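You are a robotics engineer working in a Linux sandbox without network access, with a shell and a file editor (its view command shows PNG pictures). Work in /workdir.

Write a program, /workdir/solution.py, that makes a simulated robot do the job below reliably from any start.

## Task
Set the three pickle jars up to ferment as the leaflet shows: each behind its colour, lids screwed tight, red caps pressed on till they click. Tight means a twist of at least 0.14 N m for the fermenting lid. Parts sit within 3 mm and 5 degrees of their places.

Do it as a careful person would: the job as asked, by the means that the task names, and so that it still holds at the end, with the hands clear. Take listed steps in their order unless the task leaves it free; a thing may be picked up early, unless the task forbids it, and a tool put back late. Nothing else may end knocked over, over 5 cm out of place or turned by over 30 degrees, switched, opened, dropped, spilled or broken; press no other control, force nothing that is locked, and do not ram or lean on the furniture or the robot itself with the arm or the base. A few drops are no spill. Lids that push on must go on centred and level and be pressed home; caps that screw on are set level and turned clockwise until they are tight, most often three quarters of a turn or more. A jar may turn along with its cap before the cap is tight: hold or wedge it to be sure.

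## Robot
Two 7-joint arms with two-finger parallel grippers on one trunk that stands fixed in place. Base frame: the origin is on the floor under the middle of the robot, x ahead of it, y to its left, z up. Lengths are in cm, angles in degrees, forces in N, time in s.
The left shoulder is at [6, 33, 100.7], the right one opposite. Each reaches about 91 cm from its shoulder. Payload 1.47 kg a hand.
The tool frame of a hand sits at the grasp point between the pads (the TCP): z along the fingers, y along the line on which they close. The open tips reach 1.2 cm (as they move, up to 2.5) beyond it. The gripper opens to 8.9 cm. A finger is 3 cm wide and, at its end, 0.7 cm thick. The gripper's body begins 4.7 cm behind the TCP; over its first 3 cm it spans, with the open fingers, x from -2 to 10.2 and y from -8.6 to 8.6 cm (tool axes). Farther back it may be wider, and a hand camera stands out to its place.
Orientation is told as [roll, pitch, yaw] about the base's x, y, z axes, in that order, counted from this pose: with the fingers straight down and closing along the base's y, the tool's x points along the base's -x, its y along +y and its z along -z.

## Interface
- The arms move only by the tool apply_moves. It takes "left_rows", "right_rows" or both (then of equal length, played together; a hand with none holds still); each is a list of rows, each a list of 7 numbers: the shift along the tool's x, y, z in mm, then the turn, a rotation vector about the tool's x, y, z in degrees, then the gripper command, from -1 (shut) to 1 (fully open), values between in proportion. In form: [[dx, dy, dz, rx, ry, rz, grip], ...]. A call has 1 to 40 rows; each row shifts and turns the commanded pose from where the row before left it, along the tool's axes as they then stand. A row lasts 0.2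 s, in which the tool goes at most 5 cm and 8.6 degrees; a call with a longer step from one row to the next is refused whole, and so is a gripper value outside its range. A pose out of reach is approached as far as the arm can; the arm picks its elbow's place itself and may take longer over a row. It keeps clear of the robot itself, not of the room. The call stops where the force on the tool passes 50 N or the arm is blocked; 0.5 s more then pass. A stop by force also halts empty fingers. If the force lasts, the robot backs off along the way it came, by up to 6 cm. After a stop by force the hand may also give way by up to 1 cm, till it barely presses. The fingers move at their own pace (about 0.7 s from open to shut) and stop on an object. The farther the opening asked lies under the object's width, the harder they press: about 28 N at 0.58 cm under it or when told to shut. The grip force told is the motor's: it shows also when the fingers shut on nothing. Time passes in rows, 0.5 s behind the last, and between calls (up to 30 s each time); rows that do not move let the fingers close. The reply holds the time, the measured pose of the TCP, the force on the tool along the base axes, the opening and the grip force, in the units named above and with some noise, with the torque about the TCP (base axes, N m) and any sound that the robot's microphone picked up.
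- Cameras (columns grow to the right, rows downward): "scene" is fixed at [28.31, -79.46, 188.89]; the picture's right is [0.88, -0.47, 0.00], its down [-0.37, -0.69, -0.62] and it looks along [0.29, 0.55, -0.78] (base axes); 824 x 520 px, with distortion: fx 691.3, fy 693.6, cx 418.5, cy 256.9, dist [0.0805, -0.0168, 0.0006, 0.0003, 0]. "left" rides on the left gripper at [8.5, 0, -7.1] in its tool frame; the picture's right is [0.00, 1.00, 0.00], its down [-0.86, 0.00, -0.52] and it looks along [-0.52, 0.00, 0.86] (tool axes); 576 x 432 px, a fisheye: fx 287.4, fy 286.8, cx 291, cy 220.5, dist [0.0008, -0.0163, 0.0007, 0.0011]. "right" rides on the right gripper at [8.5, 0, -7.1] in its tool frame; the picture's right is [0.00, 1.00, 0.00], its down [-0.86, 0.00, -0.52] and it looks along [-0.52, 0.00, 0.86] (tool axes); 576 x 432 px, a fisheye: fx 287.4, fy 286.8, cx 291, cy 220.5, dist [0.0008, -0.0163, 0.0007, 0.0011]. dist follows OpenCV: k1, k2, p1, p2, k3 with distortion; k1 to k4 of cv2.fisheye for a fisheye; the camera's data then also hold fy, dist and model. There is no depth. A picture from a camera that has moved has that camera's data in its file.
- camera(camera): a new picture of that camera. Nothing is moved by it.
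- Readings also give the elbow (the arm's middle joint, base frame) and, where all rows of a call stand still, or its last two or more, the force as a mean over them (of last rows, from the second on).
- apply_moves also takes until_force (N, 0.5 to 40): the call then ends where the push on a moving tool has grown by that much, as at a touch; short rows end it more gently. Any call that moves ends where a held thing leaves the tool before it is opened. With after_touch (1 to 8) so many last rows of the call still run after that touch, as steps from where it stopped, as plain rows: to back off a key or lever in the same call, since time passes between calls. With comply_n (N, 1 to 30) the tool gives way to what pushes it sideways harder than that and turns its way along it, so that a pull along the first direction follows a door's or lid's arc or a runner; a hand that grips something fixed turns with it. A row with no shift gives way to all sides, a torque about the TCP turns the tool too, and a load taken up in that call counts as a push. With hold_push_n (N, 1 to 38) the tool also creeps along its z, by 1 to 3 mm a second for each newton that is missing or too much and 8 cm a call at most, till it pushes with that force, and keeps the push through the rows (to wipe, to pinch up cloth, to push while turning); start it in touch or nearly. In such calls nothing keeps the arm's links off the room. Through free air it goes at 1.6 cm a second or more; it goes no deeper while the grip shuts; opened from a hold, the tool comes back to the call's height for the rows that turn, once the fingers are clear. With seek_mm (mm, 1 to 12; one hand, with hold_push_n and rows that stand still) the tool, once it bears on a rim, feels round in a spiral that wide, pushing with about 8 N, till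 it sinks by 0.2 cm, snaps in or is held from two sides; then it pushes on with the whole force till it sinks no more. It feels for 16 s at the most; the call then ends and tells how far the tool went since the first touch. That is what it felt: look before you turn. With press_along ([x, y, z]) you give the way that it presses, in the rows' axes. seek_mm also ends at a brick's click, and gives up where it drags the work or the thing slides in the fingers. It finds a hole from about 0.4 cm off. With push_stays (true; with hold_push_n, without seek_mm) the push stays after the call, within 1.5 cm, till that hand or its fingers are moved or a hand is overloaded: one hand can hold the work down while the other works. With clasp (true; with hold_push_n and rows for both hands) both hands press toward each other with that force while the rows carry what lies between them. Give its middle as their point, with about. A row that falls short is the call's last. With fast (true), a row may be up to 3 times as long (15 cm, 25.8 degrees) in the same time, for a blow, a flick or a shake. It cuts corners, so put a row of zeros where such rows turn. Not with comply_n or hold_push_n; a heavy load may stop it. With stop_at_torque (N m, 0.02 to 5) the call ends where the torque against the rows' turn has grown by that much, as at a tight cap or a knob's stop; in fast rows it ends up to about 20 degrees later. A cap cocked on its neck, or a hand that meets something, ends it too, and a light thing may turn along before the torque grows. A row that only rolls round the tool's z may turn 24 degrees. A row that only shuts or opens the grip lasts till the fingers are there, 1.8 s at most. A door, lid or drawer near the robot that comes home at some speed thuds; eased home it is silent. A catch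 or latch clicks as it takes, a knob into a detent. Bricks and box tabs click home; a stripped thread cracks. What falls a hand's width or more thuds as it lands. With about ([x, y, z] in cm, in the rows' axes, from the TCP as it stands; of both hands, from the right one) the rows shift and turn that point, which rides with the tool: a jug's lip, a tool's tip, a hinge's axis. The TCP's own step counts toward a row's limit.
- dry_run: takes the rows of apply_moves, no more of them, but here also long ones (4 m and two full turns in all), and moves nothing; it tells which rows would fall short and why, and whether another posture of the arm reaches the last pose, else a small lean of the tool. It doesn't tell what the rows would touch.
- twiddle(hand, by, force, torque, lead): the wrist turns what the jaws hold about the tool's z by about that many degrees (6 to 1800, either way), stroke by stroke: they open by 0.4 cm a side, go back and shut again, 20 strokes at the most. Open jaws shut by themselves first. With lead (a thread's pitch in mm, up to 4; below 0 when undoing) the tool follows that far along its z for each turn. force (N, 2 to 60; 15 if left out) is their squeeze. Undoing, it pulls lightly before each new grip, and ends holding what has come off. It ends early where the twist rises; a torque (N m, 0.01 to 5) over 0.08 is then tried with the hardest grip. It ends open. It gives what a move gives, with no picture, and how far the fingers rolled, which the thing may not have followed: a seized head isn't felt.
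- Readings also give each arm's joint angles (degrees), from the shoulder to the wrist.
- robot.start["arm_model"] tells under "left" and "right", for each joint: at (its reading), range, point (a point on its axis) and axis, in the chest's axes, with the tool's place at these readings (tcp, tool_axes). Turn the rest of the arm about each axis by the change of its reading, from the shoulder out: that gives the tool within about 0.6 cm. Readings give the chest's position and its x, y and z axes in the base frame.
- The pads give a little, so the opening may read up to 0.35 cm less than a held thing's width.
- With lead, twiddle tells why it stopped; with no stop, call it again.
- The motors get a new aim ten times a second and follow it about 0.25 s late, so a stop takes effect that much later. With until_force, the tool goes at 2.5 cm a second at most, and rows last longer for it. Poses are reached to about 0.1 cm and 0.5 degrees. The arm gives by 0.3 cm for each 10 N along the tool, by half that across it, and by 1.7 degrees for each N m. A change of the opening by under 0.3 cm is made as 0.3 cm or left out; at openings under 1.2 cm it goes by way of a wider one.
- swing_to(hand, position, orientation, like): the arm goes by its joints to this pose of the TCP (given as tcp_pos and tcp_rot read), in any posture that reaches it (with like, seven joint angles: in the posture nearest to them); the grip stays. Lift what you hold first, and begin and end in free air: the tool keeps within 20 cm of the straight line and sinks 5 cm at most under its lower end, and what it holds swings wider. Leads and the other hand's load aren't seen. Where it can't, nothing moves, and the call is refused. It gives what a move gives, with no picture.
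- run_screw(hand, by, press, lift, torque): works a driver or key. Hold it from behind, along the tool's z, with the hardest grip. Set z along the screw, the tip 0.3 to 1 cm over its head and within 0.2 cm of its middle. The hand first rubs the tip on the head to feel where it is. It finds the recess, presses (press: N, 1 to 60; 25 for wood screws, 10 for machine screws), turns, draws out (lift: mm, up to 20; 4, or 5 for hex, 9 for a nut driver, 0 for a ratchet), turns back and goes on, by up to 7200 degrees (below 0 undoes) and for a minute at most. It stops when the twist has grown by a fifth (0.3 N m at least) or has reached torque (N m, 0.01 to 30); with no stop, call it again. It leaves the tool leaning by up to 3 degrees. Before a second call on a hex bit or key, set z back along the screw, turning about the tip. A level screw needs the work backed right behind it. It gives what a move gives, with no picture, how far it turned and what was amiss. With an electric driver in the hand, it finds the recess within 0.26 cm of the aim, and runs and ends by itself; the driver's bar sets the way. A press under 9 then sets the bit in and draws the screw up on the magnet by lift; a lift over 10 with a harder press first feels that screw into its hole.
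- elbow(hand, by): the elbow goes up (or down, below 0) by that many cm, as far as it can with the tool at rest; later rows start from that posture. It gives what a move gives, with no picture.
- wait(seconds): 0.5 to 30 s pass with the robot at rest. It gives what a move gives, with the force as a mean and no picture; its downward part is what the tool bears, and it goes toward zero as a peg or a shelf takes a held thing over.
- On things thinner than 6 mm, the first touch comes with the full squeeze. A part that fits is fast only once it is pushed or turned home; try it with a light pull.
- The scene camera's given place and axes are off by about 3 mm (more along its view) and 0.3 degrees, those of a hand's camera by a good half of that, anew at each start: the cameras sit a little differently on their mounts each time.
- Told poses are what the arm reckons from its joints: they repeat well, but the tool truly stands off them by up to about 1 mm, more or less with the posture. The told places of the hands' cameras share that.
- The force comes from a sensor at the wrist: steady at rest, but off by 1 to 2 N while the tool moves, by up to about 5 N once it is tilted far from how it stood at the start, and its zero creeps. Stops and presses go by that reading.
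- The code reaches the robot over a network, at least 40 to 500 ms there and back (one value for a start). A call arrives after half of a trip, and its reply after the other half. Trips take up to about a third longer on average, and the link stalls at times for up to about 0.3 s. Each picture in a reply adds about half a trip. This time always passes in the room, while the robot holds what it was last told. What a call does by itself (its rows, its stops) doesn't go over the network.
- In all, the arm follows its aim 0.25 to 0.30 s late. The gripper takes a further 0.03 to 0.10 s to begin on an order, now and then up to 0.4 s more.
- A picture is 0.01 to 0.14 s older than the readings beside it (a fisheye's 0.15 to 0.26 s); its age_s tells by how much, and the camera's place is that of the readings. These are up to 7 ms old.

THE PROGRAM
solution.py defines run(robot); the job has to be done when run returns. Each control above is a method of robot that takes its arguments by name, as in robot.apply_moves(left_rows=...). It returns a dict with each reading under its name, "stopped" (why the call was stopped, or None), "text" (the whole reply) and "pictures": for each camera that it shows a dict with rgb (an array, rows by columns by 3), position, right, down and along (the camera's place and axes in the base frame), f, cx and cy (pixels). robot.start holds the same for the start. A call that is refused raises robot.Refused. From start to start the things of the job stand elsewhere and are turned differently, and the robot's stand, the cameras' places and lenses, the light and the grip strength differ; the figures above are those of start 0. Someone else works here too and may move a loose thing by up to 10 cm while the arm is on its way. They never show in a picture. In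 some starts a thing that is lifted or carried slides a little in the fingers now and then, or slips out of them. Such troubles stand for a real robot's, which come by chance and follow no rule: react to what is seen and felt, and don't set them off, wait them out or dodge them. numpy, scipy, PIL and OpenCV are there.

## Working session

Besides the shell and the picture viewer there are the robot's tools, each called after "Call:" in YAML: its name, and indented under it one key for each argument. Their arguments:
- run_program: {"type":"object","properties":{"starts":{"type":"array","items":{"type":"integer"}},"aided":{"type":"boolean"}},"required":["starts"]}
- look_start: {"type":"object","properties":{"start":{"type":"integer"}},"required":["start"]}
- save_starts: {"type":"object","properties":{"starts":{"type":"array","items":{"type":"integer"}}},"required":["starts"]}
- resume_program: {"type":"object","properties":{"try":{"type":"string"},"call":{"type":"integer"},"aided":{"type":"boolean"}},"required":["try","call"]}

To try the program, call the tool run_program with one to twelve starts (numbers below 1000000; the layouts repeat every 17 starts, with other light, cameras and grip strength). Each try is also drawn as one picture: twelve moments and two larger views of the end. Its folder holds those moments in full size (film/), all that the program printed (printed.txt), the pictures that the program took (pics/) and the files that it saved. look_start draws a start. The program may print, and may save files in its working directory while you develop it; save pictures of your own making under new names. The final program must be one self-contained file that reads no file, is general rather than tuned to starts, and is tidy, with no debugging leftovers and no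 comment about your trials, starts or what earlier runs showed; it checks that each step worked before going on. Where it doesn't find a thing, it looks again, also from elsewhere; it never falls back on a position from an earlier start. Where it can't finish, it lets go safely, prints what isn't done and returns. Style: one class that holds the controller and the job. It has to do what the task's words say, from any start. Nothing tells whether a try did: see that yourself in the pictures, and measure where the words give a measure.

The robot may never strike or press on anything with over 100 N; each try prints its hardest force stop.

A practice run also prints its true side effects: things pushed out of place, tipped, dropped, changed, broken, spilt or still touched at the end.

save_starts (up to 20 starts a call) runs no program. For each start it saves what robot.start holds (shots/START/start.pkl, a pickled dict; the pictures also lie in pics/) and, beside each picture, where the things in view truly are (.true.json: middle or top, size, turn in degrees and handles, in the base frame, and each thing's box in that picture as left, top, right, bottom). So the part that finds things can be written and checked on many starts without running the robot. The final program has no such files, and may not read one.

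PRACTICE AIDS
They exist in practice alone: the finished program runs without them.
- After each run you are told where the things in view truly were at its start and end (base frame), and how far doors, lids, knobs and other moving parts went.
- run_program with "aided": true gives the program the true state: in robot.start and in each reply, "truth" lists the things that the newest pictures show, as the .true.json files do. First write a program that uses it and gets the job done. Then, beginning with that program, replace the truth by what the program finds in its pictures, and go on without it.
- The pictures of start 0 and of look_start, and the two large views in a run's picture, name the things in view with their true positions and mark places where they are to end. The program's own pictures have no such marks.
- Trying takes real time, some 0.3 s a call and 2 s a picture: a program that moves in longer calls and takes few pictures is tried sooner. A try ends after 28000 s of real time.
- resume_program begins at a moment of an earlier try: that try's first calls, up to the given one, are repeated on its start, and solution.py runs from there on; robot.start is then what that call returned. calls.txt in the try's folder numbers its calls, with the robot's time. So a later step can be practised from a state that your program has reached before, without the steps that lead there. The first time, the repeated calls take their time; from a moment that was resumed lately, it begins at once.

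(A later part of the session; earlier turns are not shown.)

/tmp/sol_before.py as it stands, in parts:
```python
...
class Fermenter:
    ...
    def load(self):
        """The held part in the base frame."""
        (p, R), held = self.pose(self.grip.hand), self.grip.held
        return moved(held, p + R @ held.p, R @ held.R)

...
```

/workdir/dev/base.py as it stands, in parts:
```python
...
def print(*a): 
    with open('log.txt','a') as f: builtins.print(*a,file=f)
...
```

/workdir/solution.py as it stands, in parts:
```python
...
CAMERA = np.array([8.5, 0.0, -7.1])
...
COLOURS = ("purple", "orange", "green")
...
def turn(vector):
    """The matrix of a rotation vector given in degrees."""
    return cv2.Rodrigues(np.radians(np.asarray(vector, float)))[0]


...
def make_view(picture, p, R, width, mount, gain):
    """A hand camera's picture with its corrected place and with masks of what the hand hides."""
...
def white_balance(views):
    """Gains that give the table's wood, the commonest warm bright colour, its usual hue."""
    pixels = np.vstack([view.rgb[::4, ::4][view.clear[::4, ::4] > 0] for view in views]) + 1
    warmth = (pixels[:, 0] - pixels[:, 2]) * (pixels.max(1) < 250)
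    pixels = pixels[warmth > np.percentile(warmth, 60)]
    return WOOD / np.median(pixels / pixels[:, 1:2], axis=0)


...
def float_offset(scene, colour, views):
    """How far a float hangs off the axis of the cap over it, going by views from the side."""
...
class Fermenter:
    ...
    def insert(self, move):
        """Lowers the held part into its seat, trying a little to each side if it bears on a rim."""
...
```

```bash
cd /workdir && cat > dev/sheet.py <<'EOF'
import sys,glob,cv2,numpy as np
run=sys.argv[1]; fs=sorted(glob.glob(f'runs/{run}/pics/*.png'))
if len(sys.argv)==2:
    import json
    print(' '.join(f"{i}:{f.split('/')[-1][4]}{int(json.load(open(f[:-3]+'json'))['position'][2])}" for i,f in enumerate(fs))); sys.exit()
idx=eval(sys.argv[2]); ims=[]
for i in idx:
    im=cv2.resize(cv2.imread(fs[i]),(384,288)); cv2.putText(im,f"{i} {fs[i].split('/')[-1]}",(4,18),0,0.6,(0,255,255),2); ims.append(im)
while len(ims)%4: ims.append(0*ims[0])
cv2.imwrite(sys.argv[3] if len(sys.argv)>3 else 'dev/a.png',np.vstack([np.hstack(ims[k:k+4]) for k in range(0,len(ims),4)]))
EOF
for r in 276 284 286; do python3 dev/sheet.py 038_start$r | cut -c1-900; echo; done
```

```text
0:l114 1:r105 2:s144 3:r105 4:r105 5:r105 6:r105 7:r105 8:r105 9:l106 10:l106 11:l106 12:l106 13:l106 14:l106 15:l98 16:l92 17:l97 18:l98 19:l91 20:l94 21:l114 22:r105 23:r105 24:r105 25:r105 26:r105 27:r105 28:l106 29:l106 30:l106 31:l106 32:l106 33:l106 34:r105 35:r105 36:r105 37:r105 38:r105 39:r105 40:r105 41:r105 42:r105 43:l106 44:l106 45:l106 46:l106 47:l106 48:l106 49:l106 50:l106 51:l106 52:l97 53:l91 54:l94 55:l94 56:l96 57:l100 58:l99 59:l93 60:l96 61:l96 62:l96 63:l96 64:l99 65:l100 66:l99 67:l93 68:l97 69:l97 70:l99 71:l100 72:l89 73:l85 74:l98 75:l96 76:l98 77:l97 78:l93 79:l90 80:l113 81:r105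 82:r105 83:r105 84:r105 85:r105 86:r105 87:l106 88:l106 89:l106 90:l106 91:l106 92:l106 93:r105 94:r105 95:r105 96:r105 97:r105 98:r105 99:r105 100:r105 101:r105 102:l106 103:l106 104:l106 105:l106 106:l106 107:l106 108:l106 109:l106 110:l106 111:l91 112:l87 113:l100 114:l98 115:l100 

0:l112 1:r110 2:s169 3:r105 4:r105 5:r105 6:r105 7:r105 8:r105 9:l106 10:l106 11:l106 12:l106 13:l106 14:l106 15:r98 16:r92 17:r96 18:l97 19:l91 20:l92 21:l113 22:r105 23:r105 24:r105 25:r105 26:r105 27:r105 28:l105 29:l106 30:l106 31:l106 32:l106 33:l106 34:l98 35:l92 36:l95 37:l95 38:l98 39:l100 40:l98 41:l92 42:l95 43:l95 44:l98 45:l100 46:l98 47:l92 48:l95 49:l95 50:l98 51:l100 52:l89 53:l85 54:l98 55:l96 56:l98 57:l96 58:l98 59:l97 60:l93 61:l89 62:l86 63:l98 64:l96 65:l98 66:l97 67:l93 68:l91 69:l87 70:l99 71:l97 72:l99 73:l100 74:l96 75:l95 76:l90 77:l105 78:l103 79:l106 80:l98 81:l92 82:l107 83:l105 84:l108 85:r98 86:r92 87:r107 88:r105 89:r108 90:r92 91:r89 92:r111 93:r109 94:r109 95:l90 96:l87 97:l109 98:l108 99:l108 100:r92 101:r89 102:r111 103:r109 104:r109 105:l90 106:l87 107:l108 108:l107 109:l107 110:r89 111:r86 112:r108 113:r106 114:r107 115:l90 116:l88 117:l114 118:r109 

0:l107 1:r114 2:s165 3:r105 4:r105 5:r105 6:r105 7:r105 8:r105 9:l106 10:l106 11:l106 12:l105 13:l106 14:l106 15:l95 16:l89 17:l93 18:l93 19:l95 20:l100 21:l98 22:l91 23:l93 24:l113 25:r105 26:r105 27:r105 28:r105 29:r105 30:r105 31:l106 32:l106 33:l106 34:l106 35:l106 36:l106 37:l97 38:l91 39:l94 40:l94 41:l97 42:l99 43:l99 44:l93 45:l96 46:l96 47:l98 48:l100 49:l89 50:l85 51:l98 52:l96 53:l98 54:l97 55:l93 56:l90 57:l86 58:l99 59:l97 60:l99 61:l100 62:l96 63:l91 64:l87 65:l100 66:l98 67:l100 68:r97 69:r93 70:r97 71:r92 72:r106 73:r105 74:r108 75:r98 76:r92 77:r107 78:r105 79:r108 80:r91 81:r86 82:r102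 83:r101 84:r104 85:r91 86:r88 87:r109 88:r108 89:r108 90:r91 91:r88 92:r111 93:r109 94:r109 95:l91 96:l88 97:l111 98:l109 99:l110 100:r89 101:r87 102:r108 103:r106 104:r107 105:r90 106:r88 107:r109 108:r107 109:r108 110:l91 111:l88 112:l109 113:l108 114:l108 115:l102 116:r101
```

```bash
cd /workdir && python3 dev/sheet.py 038_start276 "[15,16,17,18,19,20,32,33]" dev/a1.png; python3 dev/sheet.py 038_start284 "[17,18,19,20,13,32,34,35]" dev/a2.png; python3 dev/sheet.py 038_start286 "[21,22,23,35]" dev/a3.png; python3 -c "
import cv2,numpy as np
cv2.imwrite('dev/a.png',np.vstack([cv2.imread(f'dev/a{i}.png') for i in (1,2,3)]))"; for r in 276 284; do sed -n 34,75p runs/038_start$r/calls.txt | awk '{printf "%s:%s%s ",$1,$2,substr($4,1,1)}'; echo; done
```

```text
34:85.5a 35:87.3a 36:88.7a 37:93.1a 38:93.2c 39:95.2a 40:100.3a 41:101.3a 42:103.4a 43:111.8a 44:115.1s 45:120.6a 46:121.6a 47:122.8a 48:123.0c 49:126.5a 50:126.6c 51:127.7a 52:129.1a 53:132.8a 54:132.9c 55:134.6a 56:136.9a 57:137.9a 58:139.6a 59:144.8a 60:145.7s 61:152.2a 62:153.3a 63:154.3a 64:154.4c 65:161.0a 66:161.8s 67:165.5a 68:165.6c 69:168.9a 70:169.1c 71:172.4a 72:172.5c 73:176.2a 74:176.3c 75:179.7a 
34:88.5a 35:88.5c 36:90.2a 37:91.6a 38:95.8a 39:95.9c 40:97.9a 41:103.0a 42:104.0a 43:106.0a 44:113.5a 45:116.0s 46:120.4a 47:121.4a 48:121.5c 49:124.9a 50:125.0c 51:126.1a 52:127.5a 53:129.6a 54:129.7c 55:130.8a 56:131.8a 57:133.7a 58:137.5a 59:138.3s 60:144.2a 61:145.4a 62:145.5c 63:151.4a 64:152.3s 65:155.9a 66:157.1a 67:157.2c 68:160.5a 69:160.6c 70:163.9a 71:164.0c 72:167.7a 73:167.8c 74:171.1a 75:171.2c 
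```

View /workdir/dev/a.png

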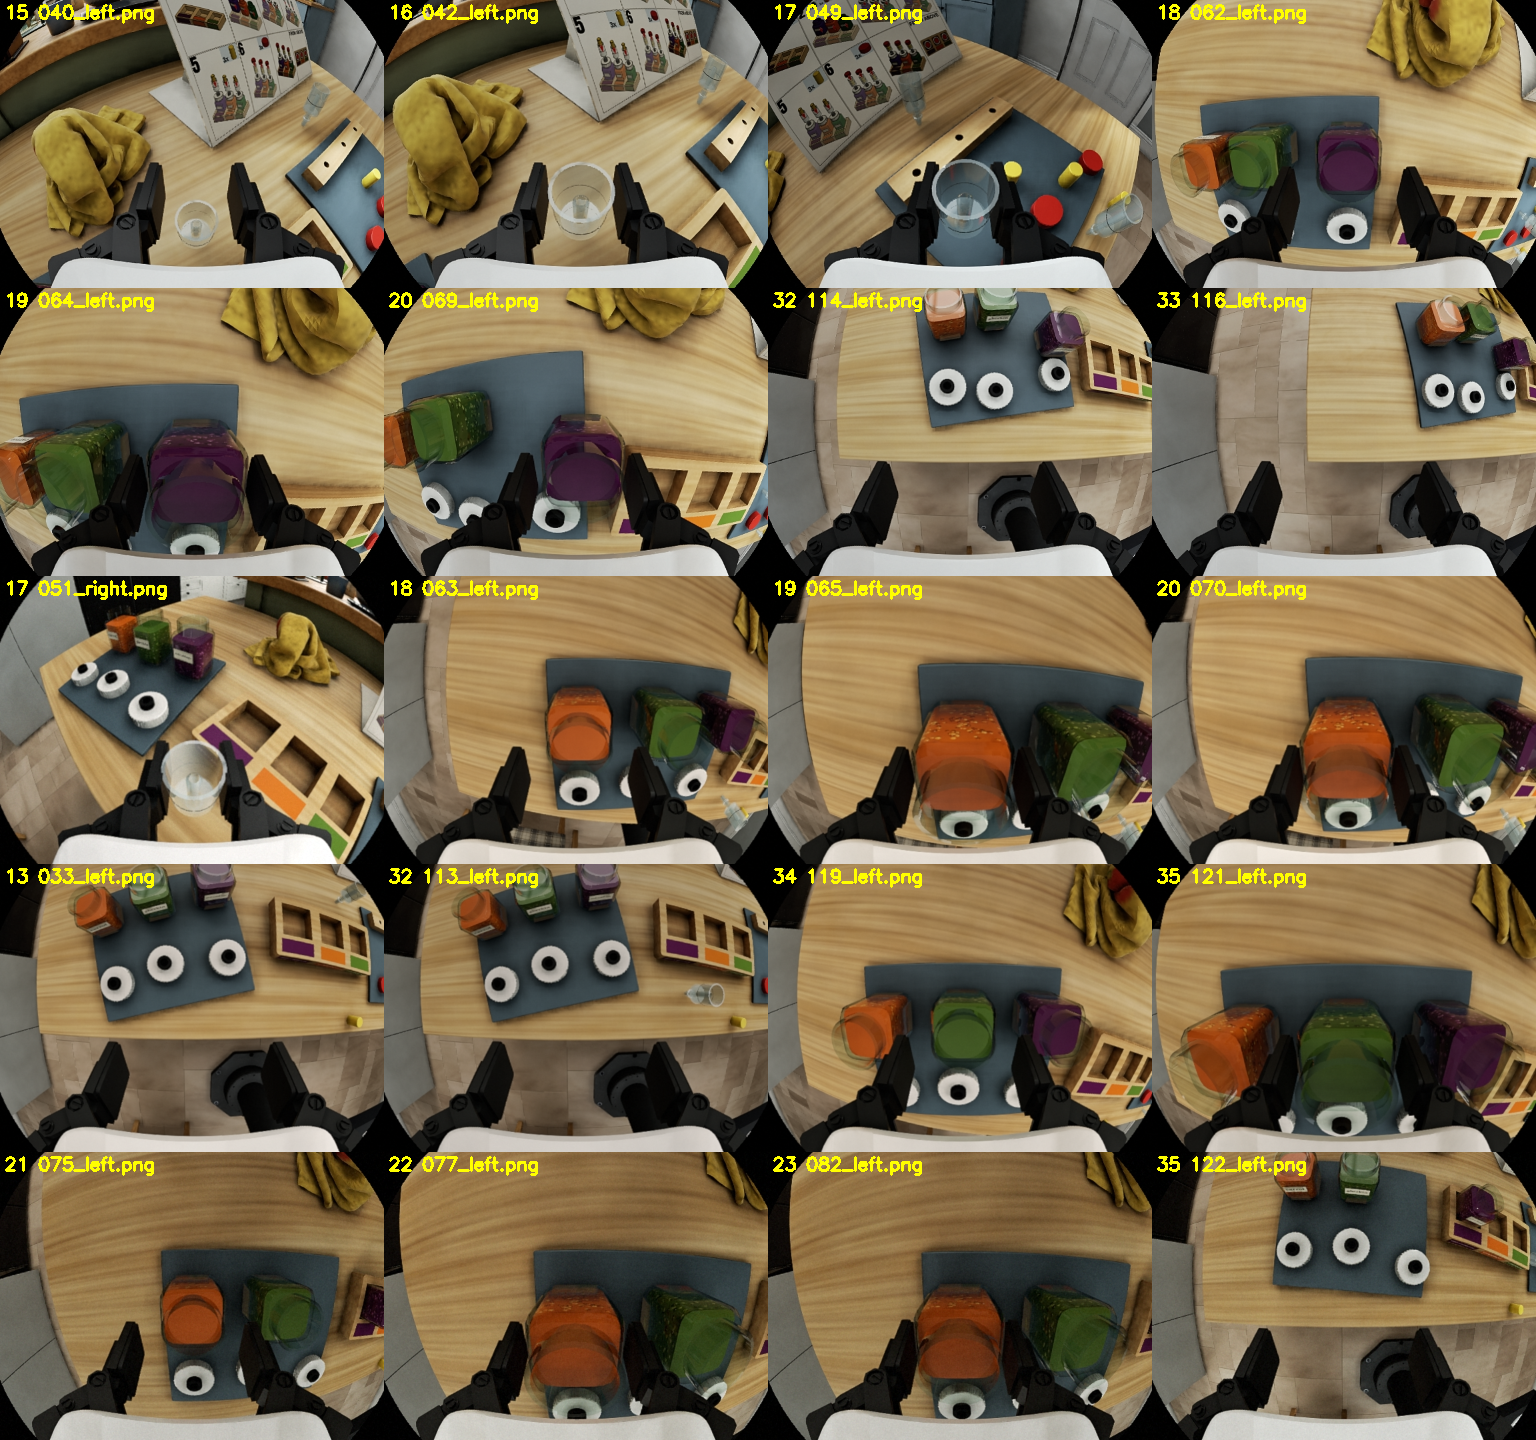

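```bash
cd /workdir && cat > dev/t41.py <<'EOF'
import sys,glob,json,numpy as np
for run in sorted(glob.glob(f'runs/{sys.argv[1]}*')):
    fs=sorted(glob.glob(run+'/pics/*.json'),key=lambda f:int(f.split('/')[-1].split('_')[0]))
    P=np.array([json.load(open(f))['position'] for f in fs])
    print(run[-3:],'checks',int((np.linalg.norm(P-P[-1],axis=1)<0.7).sum()),end='; ')
EOF
python3 dev/t41.py 038; df -h /workdir | tail -1
```

```text
276 checks 2; 277 checks 1; 278 checks 3; 279 checks 1; 280 checks 1; 281 checks 1; 282 checks 7; 283 checks 1; 284 checks 1; 285 checks 3; 286 checks 1; 287 checks 1; /dev/vda        252G  4.6G   77G   6% /
```

Call:
run_program:
  starts: [288,289,290,291,292,293,294,295,296,297,298,299]

```text
start 288: the program ran to its end; ended at 1219 s after 511 calls; force stops 0; side effects: none; picture: runs/039_start288/film.png
truly, at the start (base frame, cm): jar stand middle [67.7, 2.9, 75.7], turned -86.0 degrees; red cabbage jar middle [76.3, 23.0, 80.0], turned -86.0 degrees; airlock middle [75.6, -43.1, 75.6], turned -102.0 degrees; airlock float middle [83.3, -33.0, 75.8], turned -23.0 degrees; carrot jar middle [74.8, 41.3, 80.0], turned -86.0 degrees; airlock middle [68.8, -14.8, 76.7], turned -44.0 degrees; airlock float middle [68.5, -27.0, 76.8], turned -90.0 degrees; gherkin jar middle [75.2, 33.1, 80.0], turned -80.0 degrees; airlock middle [51.8, -13.3, 78.7], turned -95.0 degrees; airlock float middle [78.1, -10.0, 75.8], turned 153.0 degrees; fermenting lid middle [62.9, 40.4, 76.3], turned -86.0 degrees; dust cap middle [61.7, -16.9, 75.7], turned 103.0 degrees; fermenting lid middle [64.4, 30.7, 76.3], turned -37.0 degrees; dust cap middle [62.9, -23.3, 75.7], turned -114.0 degrees; fermenting lid middle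 [64.3, 22.1, 76.3], turned -86.0 degrees; dust cap middle [61.5, -39.0, 75.7], turned 36.0 degrees
truly, at the end (base frame, cm): jar stand middle [67.7, 2.9, 75.7], turned -86.0 degrees; red cabbage jar middle [68.4, 11.2, 80.0], turned -89.0 degrees; airlock middle [68.9, 2.9, 89.2], turned -166.0 degrees; airlock float middle [69.0, 2.9, 90.8], turned 10.0 degrees; carrot jar middle [68.9, 3.0, 80.0], turned -87.0 degrees; airlock middle [68.4, 11.2, 89.2], turned 106.0 degrees; airlock float middle [69.5, -5.2, 90.8], turned -60.0 degrees; gherkin jar middle [69.4, -5.2, 80.0], turned -89.0 degrees; airlock middle [69.4, -5.2, 89.2], turned -80.0 degrees; airlock float middle [68.5, 11.1, 90.8], turned 102.0 degrees; fermenting lid middle [68.4, 11.2, 85.0], turned -133.0 degrees; dust cap middle [68.4, 11.2, 93.5], turned 148.0 degrees; fermenting lid middle [68.9, 3.0, 85.0], turned -143.0 degrees; dust cap middle [68.9, 2.9, 93.5], turned -99.0 degrees; fermenting lid middle [69.4, -5.2, 85.0], turned -118.0 degrees; dust cap middle [69.4, -5.2, 93.5], turned 66.0 degrees
All three jars are set up.

start 289: the program ran to its end; ended at 1125 s after 531 calls; force stops 0; side effects: none; picture: runs/039_start289/film.png
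truly, at the start (base frame, cm): jar stand middle [70.0, 0.9, 75.7], turned -93.0 degrees; red cabbage jar middle [75.6, 21.5, 80.0], turned -89.0 degrees; airlock middle [56.6, -18.3, 78.7], turned -41.0 degrees; airlock float middle [79.6, 4.5, 75.8], turned -83.0 degrees; carrot jar middle [75.4, 39.9, 80.0], turned -89.0 degrees; airlock middle [84.2, -26.4, 78.7], turned 172.0 degrees; airlock float middle [70.1, -27.6, 76.8], turned -94.0 degrees; gherkin jar middle [75.5, 30.7, 80.0], turned -89.0 degrees; airlock middle [83.0, -36.7, 78.7], turned -30.0 degrees; airlock float middle [68.2, -42.4, 75.0], turned -178.0 degrees; fermenting lid middle [63.4, 39.8, 76.3], turned -89.0 degrees; dust cap middle [63.1, -19.6, 75.7], turned -94.0 degrees; fermenting lid middle [63.5, 30.6, 76.3], turned -89.0 degrees; dust cap middle [62.6, -27.1, 75.7], turned -94.0 degrees; fermenting lid middle [62.3, 19.7, 76.3], turned -163.0 degrees; dust cap middle [61.8, -39.4, 75.7], turned -78.0 degrees
truly, at the end (base frame, cm): jar stand middle [70.0, 0.8, 75.7], turned -94.0 degrees; red cabbage jar middle [71.7, 9.0, 80.0], turned -96.0 degrees; airlock middle [70.6, -7.4, 89.2], turned -26.0 degrees; airlock float middle [70.6, -7.5, 90.8], turned -94.0 degrees; carrot jar middle [71.2, 0.8, 80.0], turned -96.0 degrees; airlock middle [71.2, 0.8, 89.2], turned 173.0 degrees; airlock float middle [71.2, 0.7, 90.8], turned -65.0 degrees; gherkin jar middle [70.7, -7.4, 80.0], turned -96.0 degrees; airlock middle [71.7, 9.0, 89.2], turned 1.0 degrees; airlock float middle [71.6, 9.0, 90.8], turned -135.0 degrees; fermenting lid middle [71.2, 0.8, 85.0], turned -152.0 degrees; dust cap middle [71.7, 9.0, 93.5], turned -63.0 degrees; fermenting lid middle [71.7, 9.0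, 85.0], turned -92.0 degrees; dust cap middle [70.6, -7.4, 93.5], turned -49.0 degrees; fermenting lid middle [70.7, -7.4, 85.0], turned -150.0 degrees; dust cap middle [71.2, 0.8, 93.5], turned -48.0 degrees
All three jars are set up.

start 290: the program ran to its end; ended at 1139 s after 526 calls; force stops 0; side effects: none; picture: runs/039_start290/film.png
truly, at the start (base frame, cm): jar stand middle [69.3, 17.7, 75.7], turned -89.0 degrees; red cabbage jar middle [72.5, 36.3, 80.0], turned -91.0 degrees; airlock middle [70.6, -13.9, 76.7], turned 95.0 degrees; airlock float middle [72.8, -27.2, 75.1], turned 170.0 degrees; carrot jar middle [72.7, 54.7, 80.0], turned -91.0 degrees; airlock middle [57.2, -8.8, 78.7], turned 79.0 degrees; airlock float middle [68.0, -10.2, 76.8], turned -100.0 degrees; gherkin jar middle [72.6, 45.5, 80.0], turned -91.0 degrees; airlock middle [86.5, -21.2, 75.7], turned 55.0 degrees; airlock float middle [53.1, -17.3, 75.8], turned -91.0 degrees; fermenting lid middle [60.7, 54.8, 76.3], turned -91.0 degrees; dust cap middle [64.3, -1.5, 75.7], turned -96.0 degrees; fermenting lid middle [60.6, 45.6, 76.3], turned -91.0 degrees; dust cap middle [64.3, -9.1, 75.7], turned -40.0 degrees; fermenting lid middle [60.5, 36.4, 76.3], turned -91.0 degrees; dust cap middle [63.9, -23.7, 75.7], turned 106.0 degrees
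truly, at the end (base frame, cm): jar stand middle [69.2, 17.7, 75.7], turned -89.0 degrees; red cabbage jar middle [70.3, 26.0, 80.0], turned -91.0 degrees; airlock middle [70.2, 26.0, 89.2], turned -127.0 degrees; airlock float middle [70.5, 9.7, 90.8], turned 10.0 degrees; carrot jar middle [70.4, 17.7, 80.0], turned -92.0 degrees; airlock middle [70.4, 17.7, 89.2], turned 109.0 degrees; airlock float middle [70.4, 17.7, 90.8], turned -89.0 degrees; gherkin jar middle [70.6, 9.5, 80.0], turned -90.0 degrees; airlock middle [70.6, 9.6, 89.2], turned 120.0 degrees; airlock float middle [70.4, 26.0, 90.8], turned -46.0 degrees; fermenting lid middle [70.3, 26.0, 85.0], turned -168.0 degrees; dust cap middle [70.4, 17.7, 93.5], turned -51.0 degrees; fermenting lid middle [70.4, 17.7, 85.0], turned 162.0 degrees; dust cap middle [70.2, 26.0, 93.5], turned -10.0 degrees; fermenting lid middle [70.6, 9.5, 85.0], turned -152.0 degrees; dust cap middle [70.6, 9.6, 93.5], turned 135.0 degrees
All three jars are set up.

start 291: the program ran to its end; ended at 1073 s after 524 calls; force stops 0; side effects: none; picture: runs/039_start291/film.png
truly, at the start (base frame, cm): jar stand middle [69.9, 16.2, 75.7], turned -72.0 degrees; red cabbage jar middle [76.4, 36.5, 80.0], turned -87.0 degrees; airlock middle [85.8, 4.5, 78.7], turned 34.0 degrees; airlock float middle [62.7, -27.2, 76.8], turned -167.0 degrees; carrot jar middle [75.5, 54.8, 80.0], turned -87.0 degrees; airlock middle [54.4, -27.4, 78.7], turned -132.0 degrees; airlock float middle [66.6, -15.5, 76.8], turned -84.0 degrees; gherkin jar middle [77.1, 46.4, 80.0], turned -20.0 degrees; airlock middle [71.8, -26.7, 76.7], turned 63.0 degrees; airlock float middle [55.6, 7.4, 75.8], turned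 -15.0 degrees; fermenting lid middle [63.5, 54.3, 76.3], turned -87.0 degrees; dust cap middle [58.2, -5.3, 75.7], turned 13.0 degrees; fermenting lid middle [64.0, 45.1, 76.3], turned -87.0 degrees; dust cap middle [58.7, -11.9, 75.7], turned -71.0 degrees; fermenting lid middle [64.4, 35.9, 76.3], turned -87.0 degrees; dust cap middle [60.1, -19.2, 75.7], turned 112.0 degrees
truly, at the end (base frame, cm): jar stand middle [69.9, 16.2, 75.7], turned -73.0 degrees; red cabbage jar middle [68.7, 24.4, 80.0], turned -75.0 degrees; airlock middle [68.7, 24.4, 89.2], turned 34.0 degrees; airlock float middle [71.0, 16.5, 90.8], turned -134.0 degrees; carrot jar middle [71.1, 16.5, 80.0], turned -75.0 degrees; airlock middle [73.5, 8.7, 89.2], turned -102.0 degrees; airlock float middle [73.4, 8.8, 90.8], turned -51.0 degrees; gherkin jar middle [73.5, 8.7, 80.0], turned -75.0 degrees; airlock middle [71.1, 16.5, 89.2], turned 120.0 degrees; airlock float middle [68.4, 24.4, 90.8], turned 7.0 degrees; fermenting lid middle [73.5, 8.7, 85.0], turned -138.0 degrees; dust cap middle [68.7, 24.4, 93.5], turned 27.0 degrees; fermenting lid middle [68.7, 24.4, 85.0], turned 180.0 degrees; dust cap middle [71.1, 16.5, 93.5], turned -25.0 degrees; fermenting lid middle [71.1, 16.5, 85.0], turned -100.0 degrees; dust cap middle [73.5, 8.7, 93.5], turned 142.0 degrees
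All three jars are set up.

start 292: the program ran to its end; ended at 1183 s after 538 calls; force stops 0; side effects: none; picture: runs/039_start292/film.png
truly, at the start (base frame, cm): jar stand middle [68.3, 5.8, 75.7], turned -93.0 degrees; red cabbage jar middle [75.1, 26.1, 80.0], turned 164.0 degrees; airlock middle [58.0, -5.9, 78.7], turned -123.0 degrees; airlock float middle [51.1, -2.2, 75.8], turned 172.0 degrees; carrot jar middle [72.0, 45.1, 80.0], turned -84.0 degrees; airlock middle [69.1, -27.5, 76.7], turned 73.0 degrees; airlock float middle [68.5, -22.0, 76.8], turned -90.0 degrees; gherkin jar middle [73.0, 36.0, 80.0], turned -84.0 degrees; airlock middle [81.7, -5.0, 78.7], turned 117.0 degrees; airlock float middle [76.0, -34.5, 76.8], turned 81.0 degrees; fermenting lid middle [60.1, 43.9, 76.3], turned -84.0 degrees; dust cap middle [61.0, -14.5, 75.7], turned -90.0 degrees; fermenting lid middle [61.0, 34.8, 76.3], turned -84.0 degrees; dust cap middle [61.3, -23.3, 75.7], turned -104.0 degrees; fermenting lid middle [62.0, 25.6, 76.3], turned -84.0 degrees; dust cap middle [62.3, -38.7, 74.7], turned -29.0 degrees
truly, at the end (base frame, cm): jar stand middle [68.4, 5.8, 75.7], turned -93.0 degrees; red cabbage jar middle [70.0, 13.9, 80.0], turned -96.0 degrees; airlock middle [70.0, 13.9, 89.2], turned -107.0 degrees; airlock float middle [70.0, 13.8, 90.8], turned -162.0 degrees; carrot jar middle [69.6, 5.7, 80.0], turned -96.0 degrees; airlock middle [69.6, 5.7, 89.2], turned 90.0 degrees; airlock float middle [69.5, 5.5, 90.8], turned -82.0 degrees; gherkin jar middle [69.1, -2.5, 80.0], turned -96.0 degrees; airlock middle [69.1, -2.5, 89.2], turned 87.0 degrees; airlock float middle [69.2, -2.7, 90.8], turned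 64.0 degrees; fermenting lid middle [69.1, -2.5, 85.0], turned -162.0 degrees; dust cap middle [70.0, 13.9, 93.5], turned -58.0 degrees; fermenting lid middle [69.6, 5.7, 85.0], turned -117.0 degrees; dust cap middle [69.1, -2.5, 93.5], turned -89.0 degrees; fermenting lid middle [70.0, 13.9, 85.0], turned -133.0 degrees; dust cap middle [69.6, 5.7, 93.5], turned 21.0 degrees
Trouble: the cap is not where it was
All three jars are set up.

start 293: the program ran to its end; ended at 1430 s after 563 calls; force stops 0; side effects: none; picture: runs/039_start293/film.png
truly, at the start (base frame, cm): jar stand middle [68.5, -3.0, 75.7], turned -90.0 degrees; red cabbage jar middle [76.9, 18.2, 80.0], turned -81.0 degrees; airlock middle [79.5, -1.5, 78.7], turned 12.0 degrees; airlock float middle [62.4, -36.7, 76.8], turned -95.0 degrees; carrot jar middle [73.4, 34.7, 80.0], turned 99.0 degrees; airlock middle [55.1, -33.1, 78.7], turned 60.0 degrees; airlock float middle [68.7, -30.8, 76.8], turned -88.0 degrees; gherkin jar middle [75.4, 27.3, 80.0], turned -81.0 degrees; airlock middle [85.9, -29.6, 78.7], turned -164.0 degrees; airlock float middle [52.8, -39.6, 75.8], turned 137.0 degrees; fermenting lid middle [62.1, 34.5, 76.3], turned -81.0 degrees; dust cap middle [60.9, -23.6, 75.7], turned -88.0 degrees; fermenting lid middle [61.6, 27.1, 76.3], turned 101.0 degrees; dust cap middle [62.3, -30.7, 75.7], turned -13.0 degrees; fermenting lid middle [65.0, 16.3, 76.3], turned -81.0 degrees; dust cap middle [60.3, -42.5, 75.7], turned -118.0 degrees
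truly, at the end (base frame, cm): jar stand middle [68.5, -3.0, 75.7], turned -90.0 degrees; red cabbage jar middle [69.8, 5.2, 80.0], turned -93.0 degrees; airlock middle [69.7, -11.2, 89.2], turned -4.0 degrees; airlock float middle [69.8, 5.2, 90.8], turned -68.0 degrees; carrot jar middle [69.7, -3.0, 80.0], turned -93.0 degrees; airlock middle [69.7, -3.0, 89.2], turned 90.0 degrees; airlock float middle [69.6, -3.0, 90.8], turned -57.0 degrees; gherkin jar middle [69.7, -11.2, 80.0], turned -93.0 degrees; airlock middle [69.8, 5.2, 89.2], turned 166.0 degrees; airlock float middle [69.5, -11.2, 90.8], turned 168.0 degrees; fermenting lid middle [69.8, 5.2, 85.0], turned 157.0 degrees; dust cap middle [69.8, 5.2, 93.5], turned -73.0 degrees; fermenting lid middle [69.7, -11.2, 85.0], turned 54.0 degrees; dust cap middle [69.7, -11.2, 93.5], turned 30.0 degrees; fermenting lid middle [69.7, -3.0, 85.0], turned -84.0 degrees; dust cap middle [69.7, -3.0, 93.5], turned -73.0 degrees
All three jars are set up.

start 294: the program ran to its end; ended at 1762 s after 669 calls; force stops 0; side effects: none; picture: runs/039_start294/film.png
truly, at the start (base frame, cm): jar stand middle [71.9, 6.7, 75.7], turned -88.0 degrees; red cabbage jar middle [72.8, 26.8, 80.0], turned -92.0 degrees; airlock middle [55.3, 2.7, 78.7], turned -76.0 degrees; airlock float middle [53.3, -12.9, 75.8], turned -96.0 degrees; carrot jar middle [71.6, 47.0, 80.0], turned 136.0 degrees; airlock middle [61.9, -40.7, 78.7], turned 56.0 degrees; airlock float middle [70.6, -25.1, 76.8], turned -87.0 degrees; gherkin jar middle [73.4, 35.0, 80.0], turned 105.0 degrees; airlock middle [79.3, -39.7, 78.7], turned -1.0 degrees; airlock float middle [55.3, -3.3, 75.8], turned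 -90.0 degrees; fermenting lid middle [61.4, 45.7, 76.3], turned -92.0 degrees; dust cap middle [62.7, -18.0, 75.7], turned -87.0 degrees; fermenting lid middle [61.1, 36.5, 76.3], turned -92.0 degrees; dust cap middle [63.1, -25.5, 75.7], turned -87.0 degrees; fermenting lid middle [61.9, 25.7, 76.3], turned 167.0 degrees; dust cap middle [63.5, -33.0, 75.7], turned -87.0 degrees
truly, at the end (base frame, cm): jar stand middle [72.0, 6.7, 75.7], turned -88.0 degrees; red cabbage jar middle [73.0, 14.8, 80.0], turned -88.0 degrees; airlock middle [73.5, -1.5, 89.2], turned -76.0 degrees; airlock float middle [73.2, 6.8, 90.8], turned -68.0 degrees; carrot jar middle [73.2, 6.7, 80.0], turned -91.0 degrees; airlock middle [73.2, 6.7, 89.2], turned 88.0 degrees; airlock float middle [73.3, -1.5, 90.8], turned -55.0 degrees; gherkin jar middle [73.5, -1.5, 80.0], turned -91.0 degrees; airlock middle [73.0, 14.8, 89.2], turned -7.0 degrees; airlock float middle [72.9, 14.8, 90.8], turned -87.0 degrees; fermenting lid middle [73.0, 14.8, 85.0], turned -168.0 degrees; dust cap middle [73.2, 6.7, 93.5], turned -54.0 degrees; fermenting lid middle [73.2, 6.7, 85.0], turned -139.0 degrees; dust cap middle [73.0, 14.8, 93.5], turned -63.0 degrees; fermenting lid middle [73.5, -1.5, 85.0], turned 119.0 degrees; dust cap middle [73.5, -1.5, 93.5], turned -27.0 degrees
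Trouble: the lid is not where it was
All three jars are set up.

start 295: the program ran to its end; ended at 1152 s after 526 calls; force stops 0; side effects: none; picture: runs/039_start295/film.png
truly, at the start (base frame, cm): jar stand middle [68.0, 16.2, 75.7], turned -92.0 degrees; red cabbage jar middle [75.2, 35.9, 80.0], turned -88.0 degrees; airlock middle [85.9, -7.8, 75.7], turned -62.0 degrees; airlock float middle [60.6, -29.4, 75.8], turned 75.0 degrees; carrot jar middle [74.7, 54.2, 80.0], turned -88.0 degrees; airlock middle [51.9, -9.3, 78.7], turned 76.0 degrees; airlock float middle [68.5, -12.0, 76.8], turned -90.0 degrees; gherkin jar middle [74.9, 45.1, 80.0], turned -88.0 degrees; airlock middle [55.2, 2.1, 78.7], turned -67.0 degrees; airlock float middle [84.0, -25.2, 75.8], turned -157.0 degrees; fermenting lid middle [62.7, 53.9, 76.3], turned -88.0 degrees; dust cap middle [61.0, -4.5, 75.7], turned -90.0 degrees; fermenting lid middle [62.9, 44.7, 76.3], turned -88.0 degrees; dust cap middle [61.0, -12.0, 75.7], turned -90.0 degrees; fermenting lid middle [63.2, 35.5, 76.3], turned -88.0 degrees; dust cap middle [62.1, -18.2, 75.7], turned -36.0 degrees
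truly, at the end (base frame, cm): jar stand middle [68.0, 16.2, 75.7], turned -93.0 degrees; red cabbage jar middle [69.6, 24.3, 80.0], turned -95.0 degrees; airlock middle [68.8, 8.0, 89.2], turned -135.0 degrees; airlock float middle [68.6, 7.9, 90.8], turned 98.0 degrees; carrot jar middle [69.2, 16.2, 80.0], turned -95.0 degrees; airlock middle [69.2, 16.2, 89.2], turned 105.0 degrees; airlock float middle [69.7, 24.4, 90.8], turned -75.0 degrees; gherkin jar middle [68.8, 8.0, 80.0], turned -95.0 degrees; airlock middle [69.6, 24.4, 89.2], turned -52.0 degrees; airlock float middle [69.2, 16.1, 90.8], turned -116.0 degrees; fermenting lid middle [68.8, 8.0, 85.0], turned -166.0 degrees; dust cap middle [69.6, 24.4, 93.5], turned -60.0 degrees; fermenting lid middle [69.2, 16.2, 85.0], turned 174.0 degrees; dust cap middle [69.2, 16.2, 93.5], turned -30.0 degrees; fermenting lid middle [69.6, 24.3, 85.0], turned -121.0 degrees; dust cap middle [68.8, 8.0, 93.5], turned -7.0 degrees
Trouble: the lid is not where it was
All three jars are set up.

start 296: the program ran to its end; ended at 1279 s after 558 calls; force stops 0; side effects: none; picture: runs/039_start296/film.png
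truly, at the start (base frame, cm): jar stand middle [66.9, 12.7, 75.7], turned -92.0 degrees; red cabbage jar middle [71.9, 33.8, 80.0], turned 176.0 degrees; airlock middle [55.1, 6.9, 78.7], turned -65.0 degrees; airlock float middle [67.6, -32.2, 75.8], turned 83.0 degrees; carrot jar middle [73.8, 50.8, 80.0], turned -90.0 degrees; airlock middle [69.6, -4.8, 76.7], turned 79.0 degrees; airlock float middle [68.5, -17.0, 76.8], turned -90.0 degrees; gherkin jar middle [73.8, 41.6, 80.0], turned -90.0 degrees; airlock middle [71.3, -11.4, 76.7], turned -39.0 degrees; airlock float middle [54.6, -21.7, 75.8], turned -79.0 degrees; fermenting lid middle [60.8, 52.6, 76.3], turned -65.0 degrees; dust cap middle [61.0, -9.5, 75.7], turned -90.0 degrees; fermenting lid middle [63.7, 43.3, 76.3], turned -116.0 degrees; dust cap middle [61.0, -17.0, 75.7], turned -90.0 degrees; fermenting lid middle [61.7, 32.4, 76.3], turned -90.0 degrees; dust cap middle [62.7, -23.9, 75.7], turned -90.0 degrees
truly, at the end (base frame, cm): jar stand middle [66.9, 12.7, 75.7], turned -92.0 degrees; red cabbage jar middle [68.4, 20.9, 80.0], turned -94.0 degrees; airlock middle [68.4, 20.9, 89.2], turned -49.0 degrees; airlock float middle [67.8, 4.5, 90.8], turned 110.0 degrees; carrot jar middle [68.1, 12.7, 80.0], turned -95.0 degrees; airlock middle [68.1, 12.6, 89.2], turned 90.0 degrees; airlock float middle [68.1, 12.7, 90.8], turned -60.0 degrees; gherkin jar middle [67.8, 4.5, 80.0], turned -95.0 degrees; airlock middle [67.8, 4.5, 89.2], turned 120.0 degrees; airlock float middle [68.4, 20.8, 90.8], turned -45.0 degrees; fermenting lid middle [68.4, 20.9, 85.0], turned -142.0 degrees; dust cap middle [68.4, 20.9, 93.5], turned -56.0 degrees; fermenting lid middle [68.1,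 12.7, 85.0], turned 166.0 degrees; dust cap middle [68.1, 12.6, 93.5], turned -60.0 degrees; fermenting lid middle [67.8, 4.5, 85.0], turned -153.0 degrees; dust cap middle [67.8, 4.5, 93.5], turned -75.0 degrees
All three jars are set up.

start 297: the program ran to its end; ended at 1270 s after 597 calls; force stops 0; side effects: none; picture: runs/039_start297/film.png
truly, at the start (base frame, cm): jar stand middle [69.3, 11.5, 75.7], turned -85.0 degrees; red cabbage jar middle [73.7, 30.4, 80.0], turned -149.0 degrees; airlock middle [55.1, 8.0, 78.7], turned 145.0 degrees; airlock float middle [54.4, -4.0, 75.8], turned 134.0 degrees; carrot jar middle [73.9, 50.7, 80.0], turned -94.0 degrees; airlock middle [87.6, -24.1, 75.7], turned 118.0 degrees; airlock float middle [68.5, -17.0, 76.8], turned -90.0 degrees; gherkin jar middle [75.0, 42.6, 80.0], turned 113.0 degrees; airlock middle [55.3, -9.2, 78.7], turned 67.0 degrees; airlock float middle [84.6, -8.1, 75.8], turned -54.0 degrees; fermenting lid middle [61.9, 51.5, 76.3], turned -94.0 degrees; dust cap middle [61.0, -9.5, 75.7], turned -90.0 degrees; fermenting lid middle [61.3, 42.3, 76.3], turned -94.0 degrees; dust cap middle [61.0, -17.0, 75.7], turned -90.0 degrees; fermenting lid middle [60.7, 33.1, 76.3], turned -94.0 degrees; dust cap middle [61.9, -33.1, 74.7], turned 149.0 degrees
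truly, at the end (base frame, cm): jar stand middle [69.3, 11.6, 75.7], turned -85.0 degrees; red cabbage jar middle [69.7, 19.8, 80.0], turned -87.0 degrees; airlock middle [69.7, 19.8, 89.2], turned 159.0 degrees; airlock float middle [69.7, 19.8, 90.8], turned 143.0 degrees; carrot jar middle [70.4, 11.7, 80.0], turned -87.0 degrees; airlock middle [71.2, 3.5, 89.2], turned 156.0 degrees; airlock float middle [71.1, 3.3, 90.8], turned -81.0 degrees; gherkin jar middle [71.2, 3.5, 80.0], turned -87.0 degrees; airlock middle [70.5, 11.7, 89.2], turned 98.0 degrees; airlock float middle [70.4, 11.5, 90.8], turned -43.0 degrees; fermenting lid middle [70.4, 11.7, 85.0], turned -156.0 degrees; dust cap middle [69.7, 19.8, 93.5], turned -47.0 degrees; fermenting lid middle [69.7, 19.8, 85.0], turned -171.0 degrees; dust cap middle [70.5, 11.7, 93.5], turned -56.0 degrees; fermenting lid middle [71.2, 3.5, 85.0], turned -142.0 degrees; dust cap middle [71.2, 3.5, 93.5], turned -90.0 degrees
All three jars are set up.

start 298: the program ran to its end; ended at 1095 s after 523 calls; force stops 0; side effects: none; picture: runs/039_start298/film.png
truly, at the start (base frame, cm): jar stand middle [66.8, 7.6, 75.7], turned -90.0 degrees; red cabbage jar middle [76.2, 26.5, 80.0], turned 42.0 degrees; airlock middle [66.5, -37.5, 78.7], turned 30.0 degrees; airlock float middle [52.4, 5.4, 75.8], turned -147.0 degrees; carrot jar middle [73.7, 45.8, 80.0], turned -85.0 degrees; airlock middle [83.4, -34.2, 78.7], turned 16.0 degrees; airlock float middle [68.0, -23.3, 76.8], turned -92.0 degrees; gherkin jar middle [74.5, 36.6, 80.0], turned -85.0 degrees; airlock middle [81.3, -10.2, 78.7], turned 76.0 degrees; airlock float middle [81.9, -27.9, 75.0], turned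 -90.0 degrees; fermenting lid middle [61.7, 44.8, 76.3], turned -85.0 degrees; dust cap middle [60.7, -15.6, 75.7], turned -92.0 degrees; fermenting lid middle [62.5, 35.6, 76.3], turned -85.0 degrees; dust cap middle [61.6, -21.8, 75.7], turned 85.0 degrees; fermenting lid middle [63.3, 26.5, 76.3], turned -85.0 degrees; dust cap middle [59.2, -35.7, 75.7], turned 112.0 degrees
truly, at the end (base frame, cm): jar stand middle [66.8, 7.7, 75.7], turned -90.0 degrees; red cabbage jar middle [68.0, 15.9, 80.0], turned -92.0 degrees; airlock middle [68.0, 7.7, 89.2], turned 61.0 degrees; airlock float middle [67.9, 15.9, 90.8], turned -130.0 degrees; carrot jar middle [68.0, 7.7, 80.0], turned -92.0 degrees; airlock middle [67.9, 15.9, 89.2], turned 61.0 degrees; airlock float middle [68.0, -0.5, 90.8], turned -80.0 degrees; gherkin jar middle [68.0, -0.5, 80.0], turned -92.0 degrees; airlock middle [68.0, -0.5, 89.2], turned 91.0 degrees; airlock float middle [68.0, 7.7, 90.8], turned -131.0 degrees; fermenting lid middle [68.0, 7.7, 85.0], turned 167.0 degrees; dust cap middle [68.0, 7.7, 93.5], turned -30.0 degrees; fermenting lid middle [68.0, 15.9, 85.0], turned -118.0 degrees; dust cap middle [67.9, 15.9, 93.5], turned 116.0 degrees; fermenting lid middle [68.0, -0.5, 85.0], turned -88.0 degrees; dust cap middle [68.0, -0.5, 93.5], turned 141.0 degrees
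All three jars are set up.

start 299: the program ran to its end; ended at 1232 s after 565 calls; force stops 0; side effects: none; picture: runs/039_start299/film.png
truly, at the start (base frame, cm): jar stand middle [68.5, 2.0, 75.7], turned -90.0 degrees; red cabbage jar middle [75.0, 22.0, 80.0], turned 130.0 degrees; airlock middle [82.5, -2.6, 78.7], turned 92.0 degrees; airlock float middle [51.1, 4.7, 75.8], turned 39.0 degrees; carrot jar middle [75.2, 40.5, 80.0], turned -87.0 degrees; airlock middle [80.4, -8.7, 78.7], turned 54.0 degrees; airlock float middle [67.1, -26.5, 76.8], turned -93.0 degrees; gherkin jar middle [75.7, 31.3, 80.0], turned -87.0 degrees; airlock middle [81.3, -25.8, 78.7], turned 75.0 degrees; airlock float middle [59.0, -13.3, 76.8], turned 20.0 degrees; fermenting lid middle [61.1, 41.0, 76.3], turned 34.0 degrees; dust cap middle [59.9, -18.6, 75.7], turned -93.0 degrees; fermenting lid middle [63.7, 30.7, 76.3], turned -87.0 degrees; dust cap middle [59.6, -26.1, 75.7], turned -93.0 degrees; fermenting lid middle [62.4, 21.2, 76.3], turned 46.0 degrees; dust cap middle [60.4, -44.0, 74.7], turned 33.0 degrees
truly, at the end (base frame, cm): jar stand middle [68.5, 2.0, 75.7], turned -90.0 degrees; red cabbage jar middle [69.7, 10.2, 80.0], turned -93.0 degrees; airlock middle [69.7, 10.2, 89.2], turned 47.0 degrees; airlock float middle [69.7, 10.3, 90.8], turned 58.0 degrees; carrot jar middle [69.7, 2.0, 80.0], turned -92.0 degrees; airlock middle [69.7, -6.2, 89.2], turned 9.0 degrees; airlock float middle [69.7, -6.3, 90.8], turned -67.0 degrees; gherkin jar middle [69.7, -6.2, 80.0], turned -92.0 degrees; airlock middle [69.7, 2.0, 89.2], turned 105.0 degrees; airlock float middle [69.7, 2.1, 90.8], turned 38.0 degrees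; fermenting lid middle [69.7, -6.2, 85.0], turned -32.0 degrees; dust cap middle [69.7, 10.2, 93.5], turned -62.0 degrees; fermenting lid middle [69.7, 10.2, 85.0], turned -165.0 degrees; dust cap middle [69.7, -6.2, 93.5], turned -109.0 degrees; fermenting lid middle [69.7, 2.0, 85.0], turned -1.0 degrees; dust cap middle [69.7, 2.0, 93.5], turned 125.0 degrees
Trouble: the float is not where it was
All three jars are set up.
```

```bash
cd /workdir && cmp solution.py runs/039_start299/solution.py && cmp solution.py runs/038_start276/solution.py && echo unchanged; python3 dev/t41.py 039; echo; cat > dev/t42.py <<'EOF'
import sys,glob,json,numpy as np,cv2
sys.path.insert(0,'/workdir')
from solution import *
np.set_printoptions(precision=1,suppress=True,linewidth=170)
run=sys.argv[1]; T=eval(sys.argv[2])
CAMR=np.array([[0,1,0],[-0.857,0,-0.515],[-0.515,0,0.857]])
def view(f):
    d=json.load(open(f)); d['rgb']=cv2.imread(f[:-4]+'png')[...,::-1]
    A=np.array([d[k] for k in('right','down','along')]); R=A.T@CAMR; p=np.array(d['position'])-R@CAMERA
    v=make_view(d,p,R,8.88,np.zeros(6),1.0)
    return make_view(d,p,R,8.88,np.zeros(6),white_balance([v]))
for s,st in T.items():
    fs=sorted(glob.glob(f'runs/{run}_start{s}/pics/*.json'),key=lambda f:int(f.split('/')[-1].split('_')[0]))[-2:]
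    views=[view(f) for f in fs]
    scene=Record(stand=Record(p=np.array([st[0],st[1],74.0]),R=turn(st[2]*Z)))
    print(s,*[f"{c} {o*10} = {np.linalg.norm(o)*10:.1f};" for c in COLOURS for o in [float_offset(scene,c,views)[:2]]])
EOF
export OMP_NUM_THREADS=1 OPENBLAS_NUM_THREADS=1 PYTHONDONTWRITEBYTECODE=1; python3 dev/t42.py 039 "{288:(67.7,2.9,-86.4),289:(70,.8,-93.6),290:(69.2,17.7,-89),291:(69.9,16.2,-73),292:(68.4,5.8,-93),293:(68.5,-3,-90),294:(72,6.7,-88),295:(68,16.2,-93),296:(66.9,12.7,-92),297:(69.3,11.6,-85),298:(66.8,7.7,-90),299:(68.5,2,-90)}"
python3 - <<'EOF'
import glob,cv2,numpy as np
fs=sorted(glob.glob('/workdir/runs/039_start291/pics/*.png'),key=lambda f:int(f.split('/')[-1].split('_')[0]))[-2:]
if fs: cv2.imwrite('/workdir/dev/a.png',cv2.resize(np.hstack([cv2.imread(f) for f in fs]),None,fx=1.4,fy=1.4,interpolation=cv2.INTER_CUBIC))
t=[(int(l.split()[0]),float(l.split()[1])) for l in open('/workdir/runs/039_start294/calls.txt')]
print([(b[0],round(b[1]-a[1])) for a,b in zip(t,t[1:]) if b[1]-a[1]>18])
EOF
```

```text
unchanged
288 checks 1; 289 checks 1; 290 checks 1; 291 checks 1; 292 checks 1; 293 checks 1; 294 checks 7; 295 checks 1; 296 checks 1; 297 checks 1; 298 checks 1; 299 checks 1; 
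288 purple [ 0.8 -0.5] = 0.9; orange [ 0.1 -0.4] = 0.4; green [ 0.5 -0.2] = 0.6;
289 purple [-0.8  0.4] = 0.8; orange [-0.1 -0.5] = 0.5; green [ 0.4 -0.9] = 1.0;
290 purple [0.8 0.1] = 0.8; orange [ 0.  -0.3] = 0.3; green [-0.5  1.6] = 1.7;
291 purple [-2.1  0.7] = 2.2; orange [-0.1  0. ] = 0.1; green [-1.   1.2] = 1.6;
292 purple [-0.3 -0.7] = 0.8; orange [-1.  -1.2] = 1.6; green [ 0.8 -1.8] = 2.0;
293 purple [0.5 0.9] = 1.0; orange [-0.3  0.7] = 0.8; green [-0.9 -0.6] = 1.1;
294 purple [-1.  -0.6] = 1.2; orange [0.  0.8] = 0.8; green [-2.1  0.6] = 2.2;
295 purple [0.5 0.5] = 0.7; orange [-0.2  0.2] = 0.3; green [-1.3 -0.5] = 1.5;
296 purple [-0.6 -1. ] = 1.2; orange [0.  0.9] = 0.9; green [-0.6  0.7] = 0.9;
297 purple [0.1 0.2] = 0.2; orange [-0.1 -1.8] = 1.8; green [-1.  -1.8] = 2.1;
298 purple [-1.5  0.1] = 1.5; orange [-0.3  1.5] = 1.5; green [0.8 1. ] = 1.3;
299 purple [-0.   0.2] = 0.2; orange [-1.   1.5] = 1.8; green [ 0.2 -0.6] = 0.6;
[(30, 19), (64, 20), (257, 19)]
```

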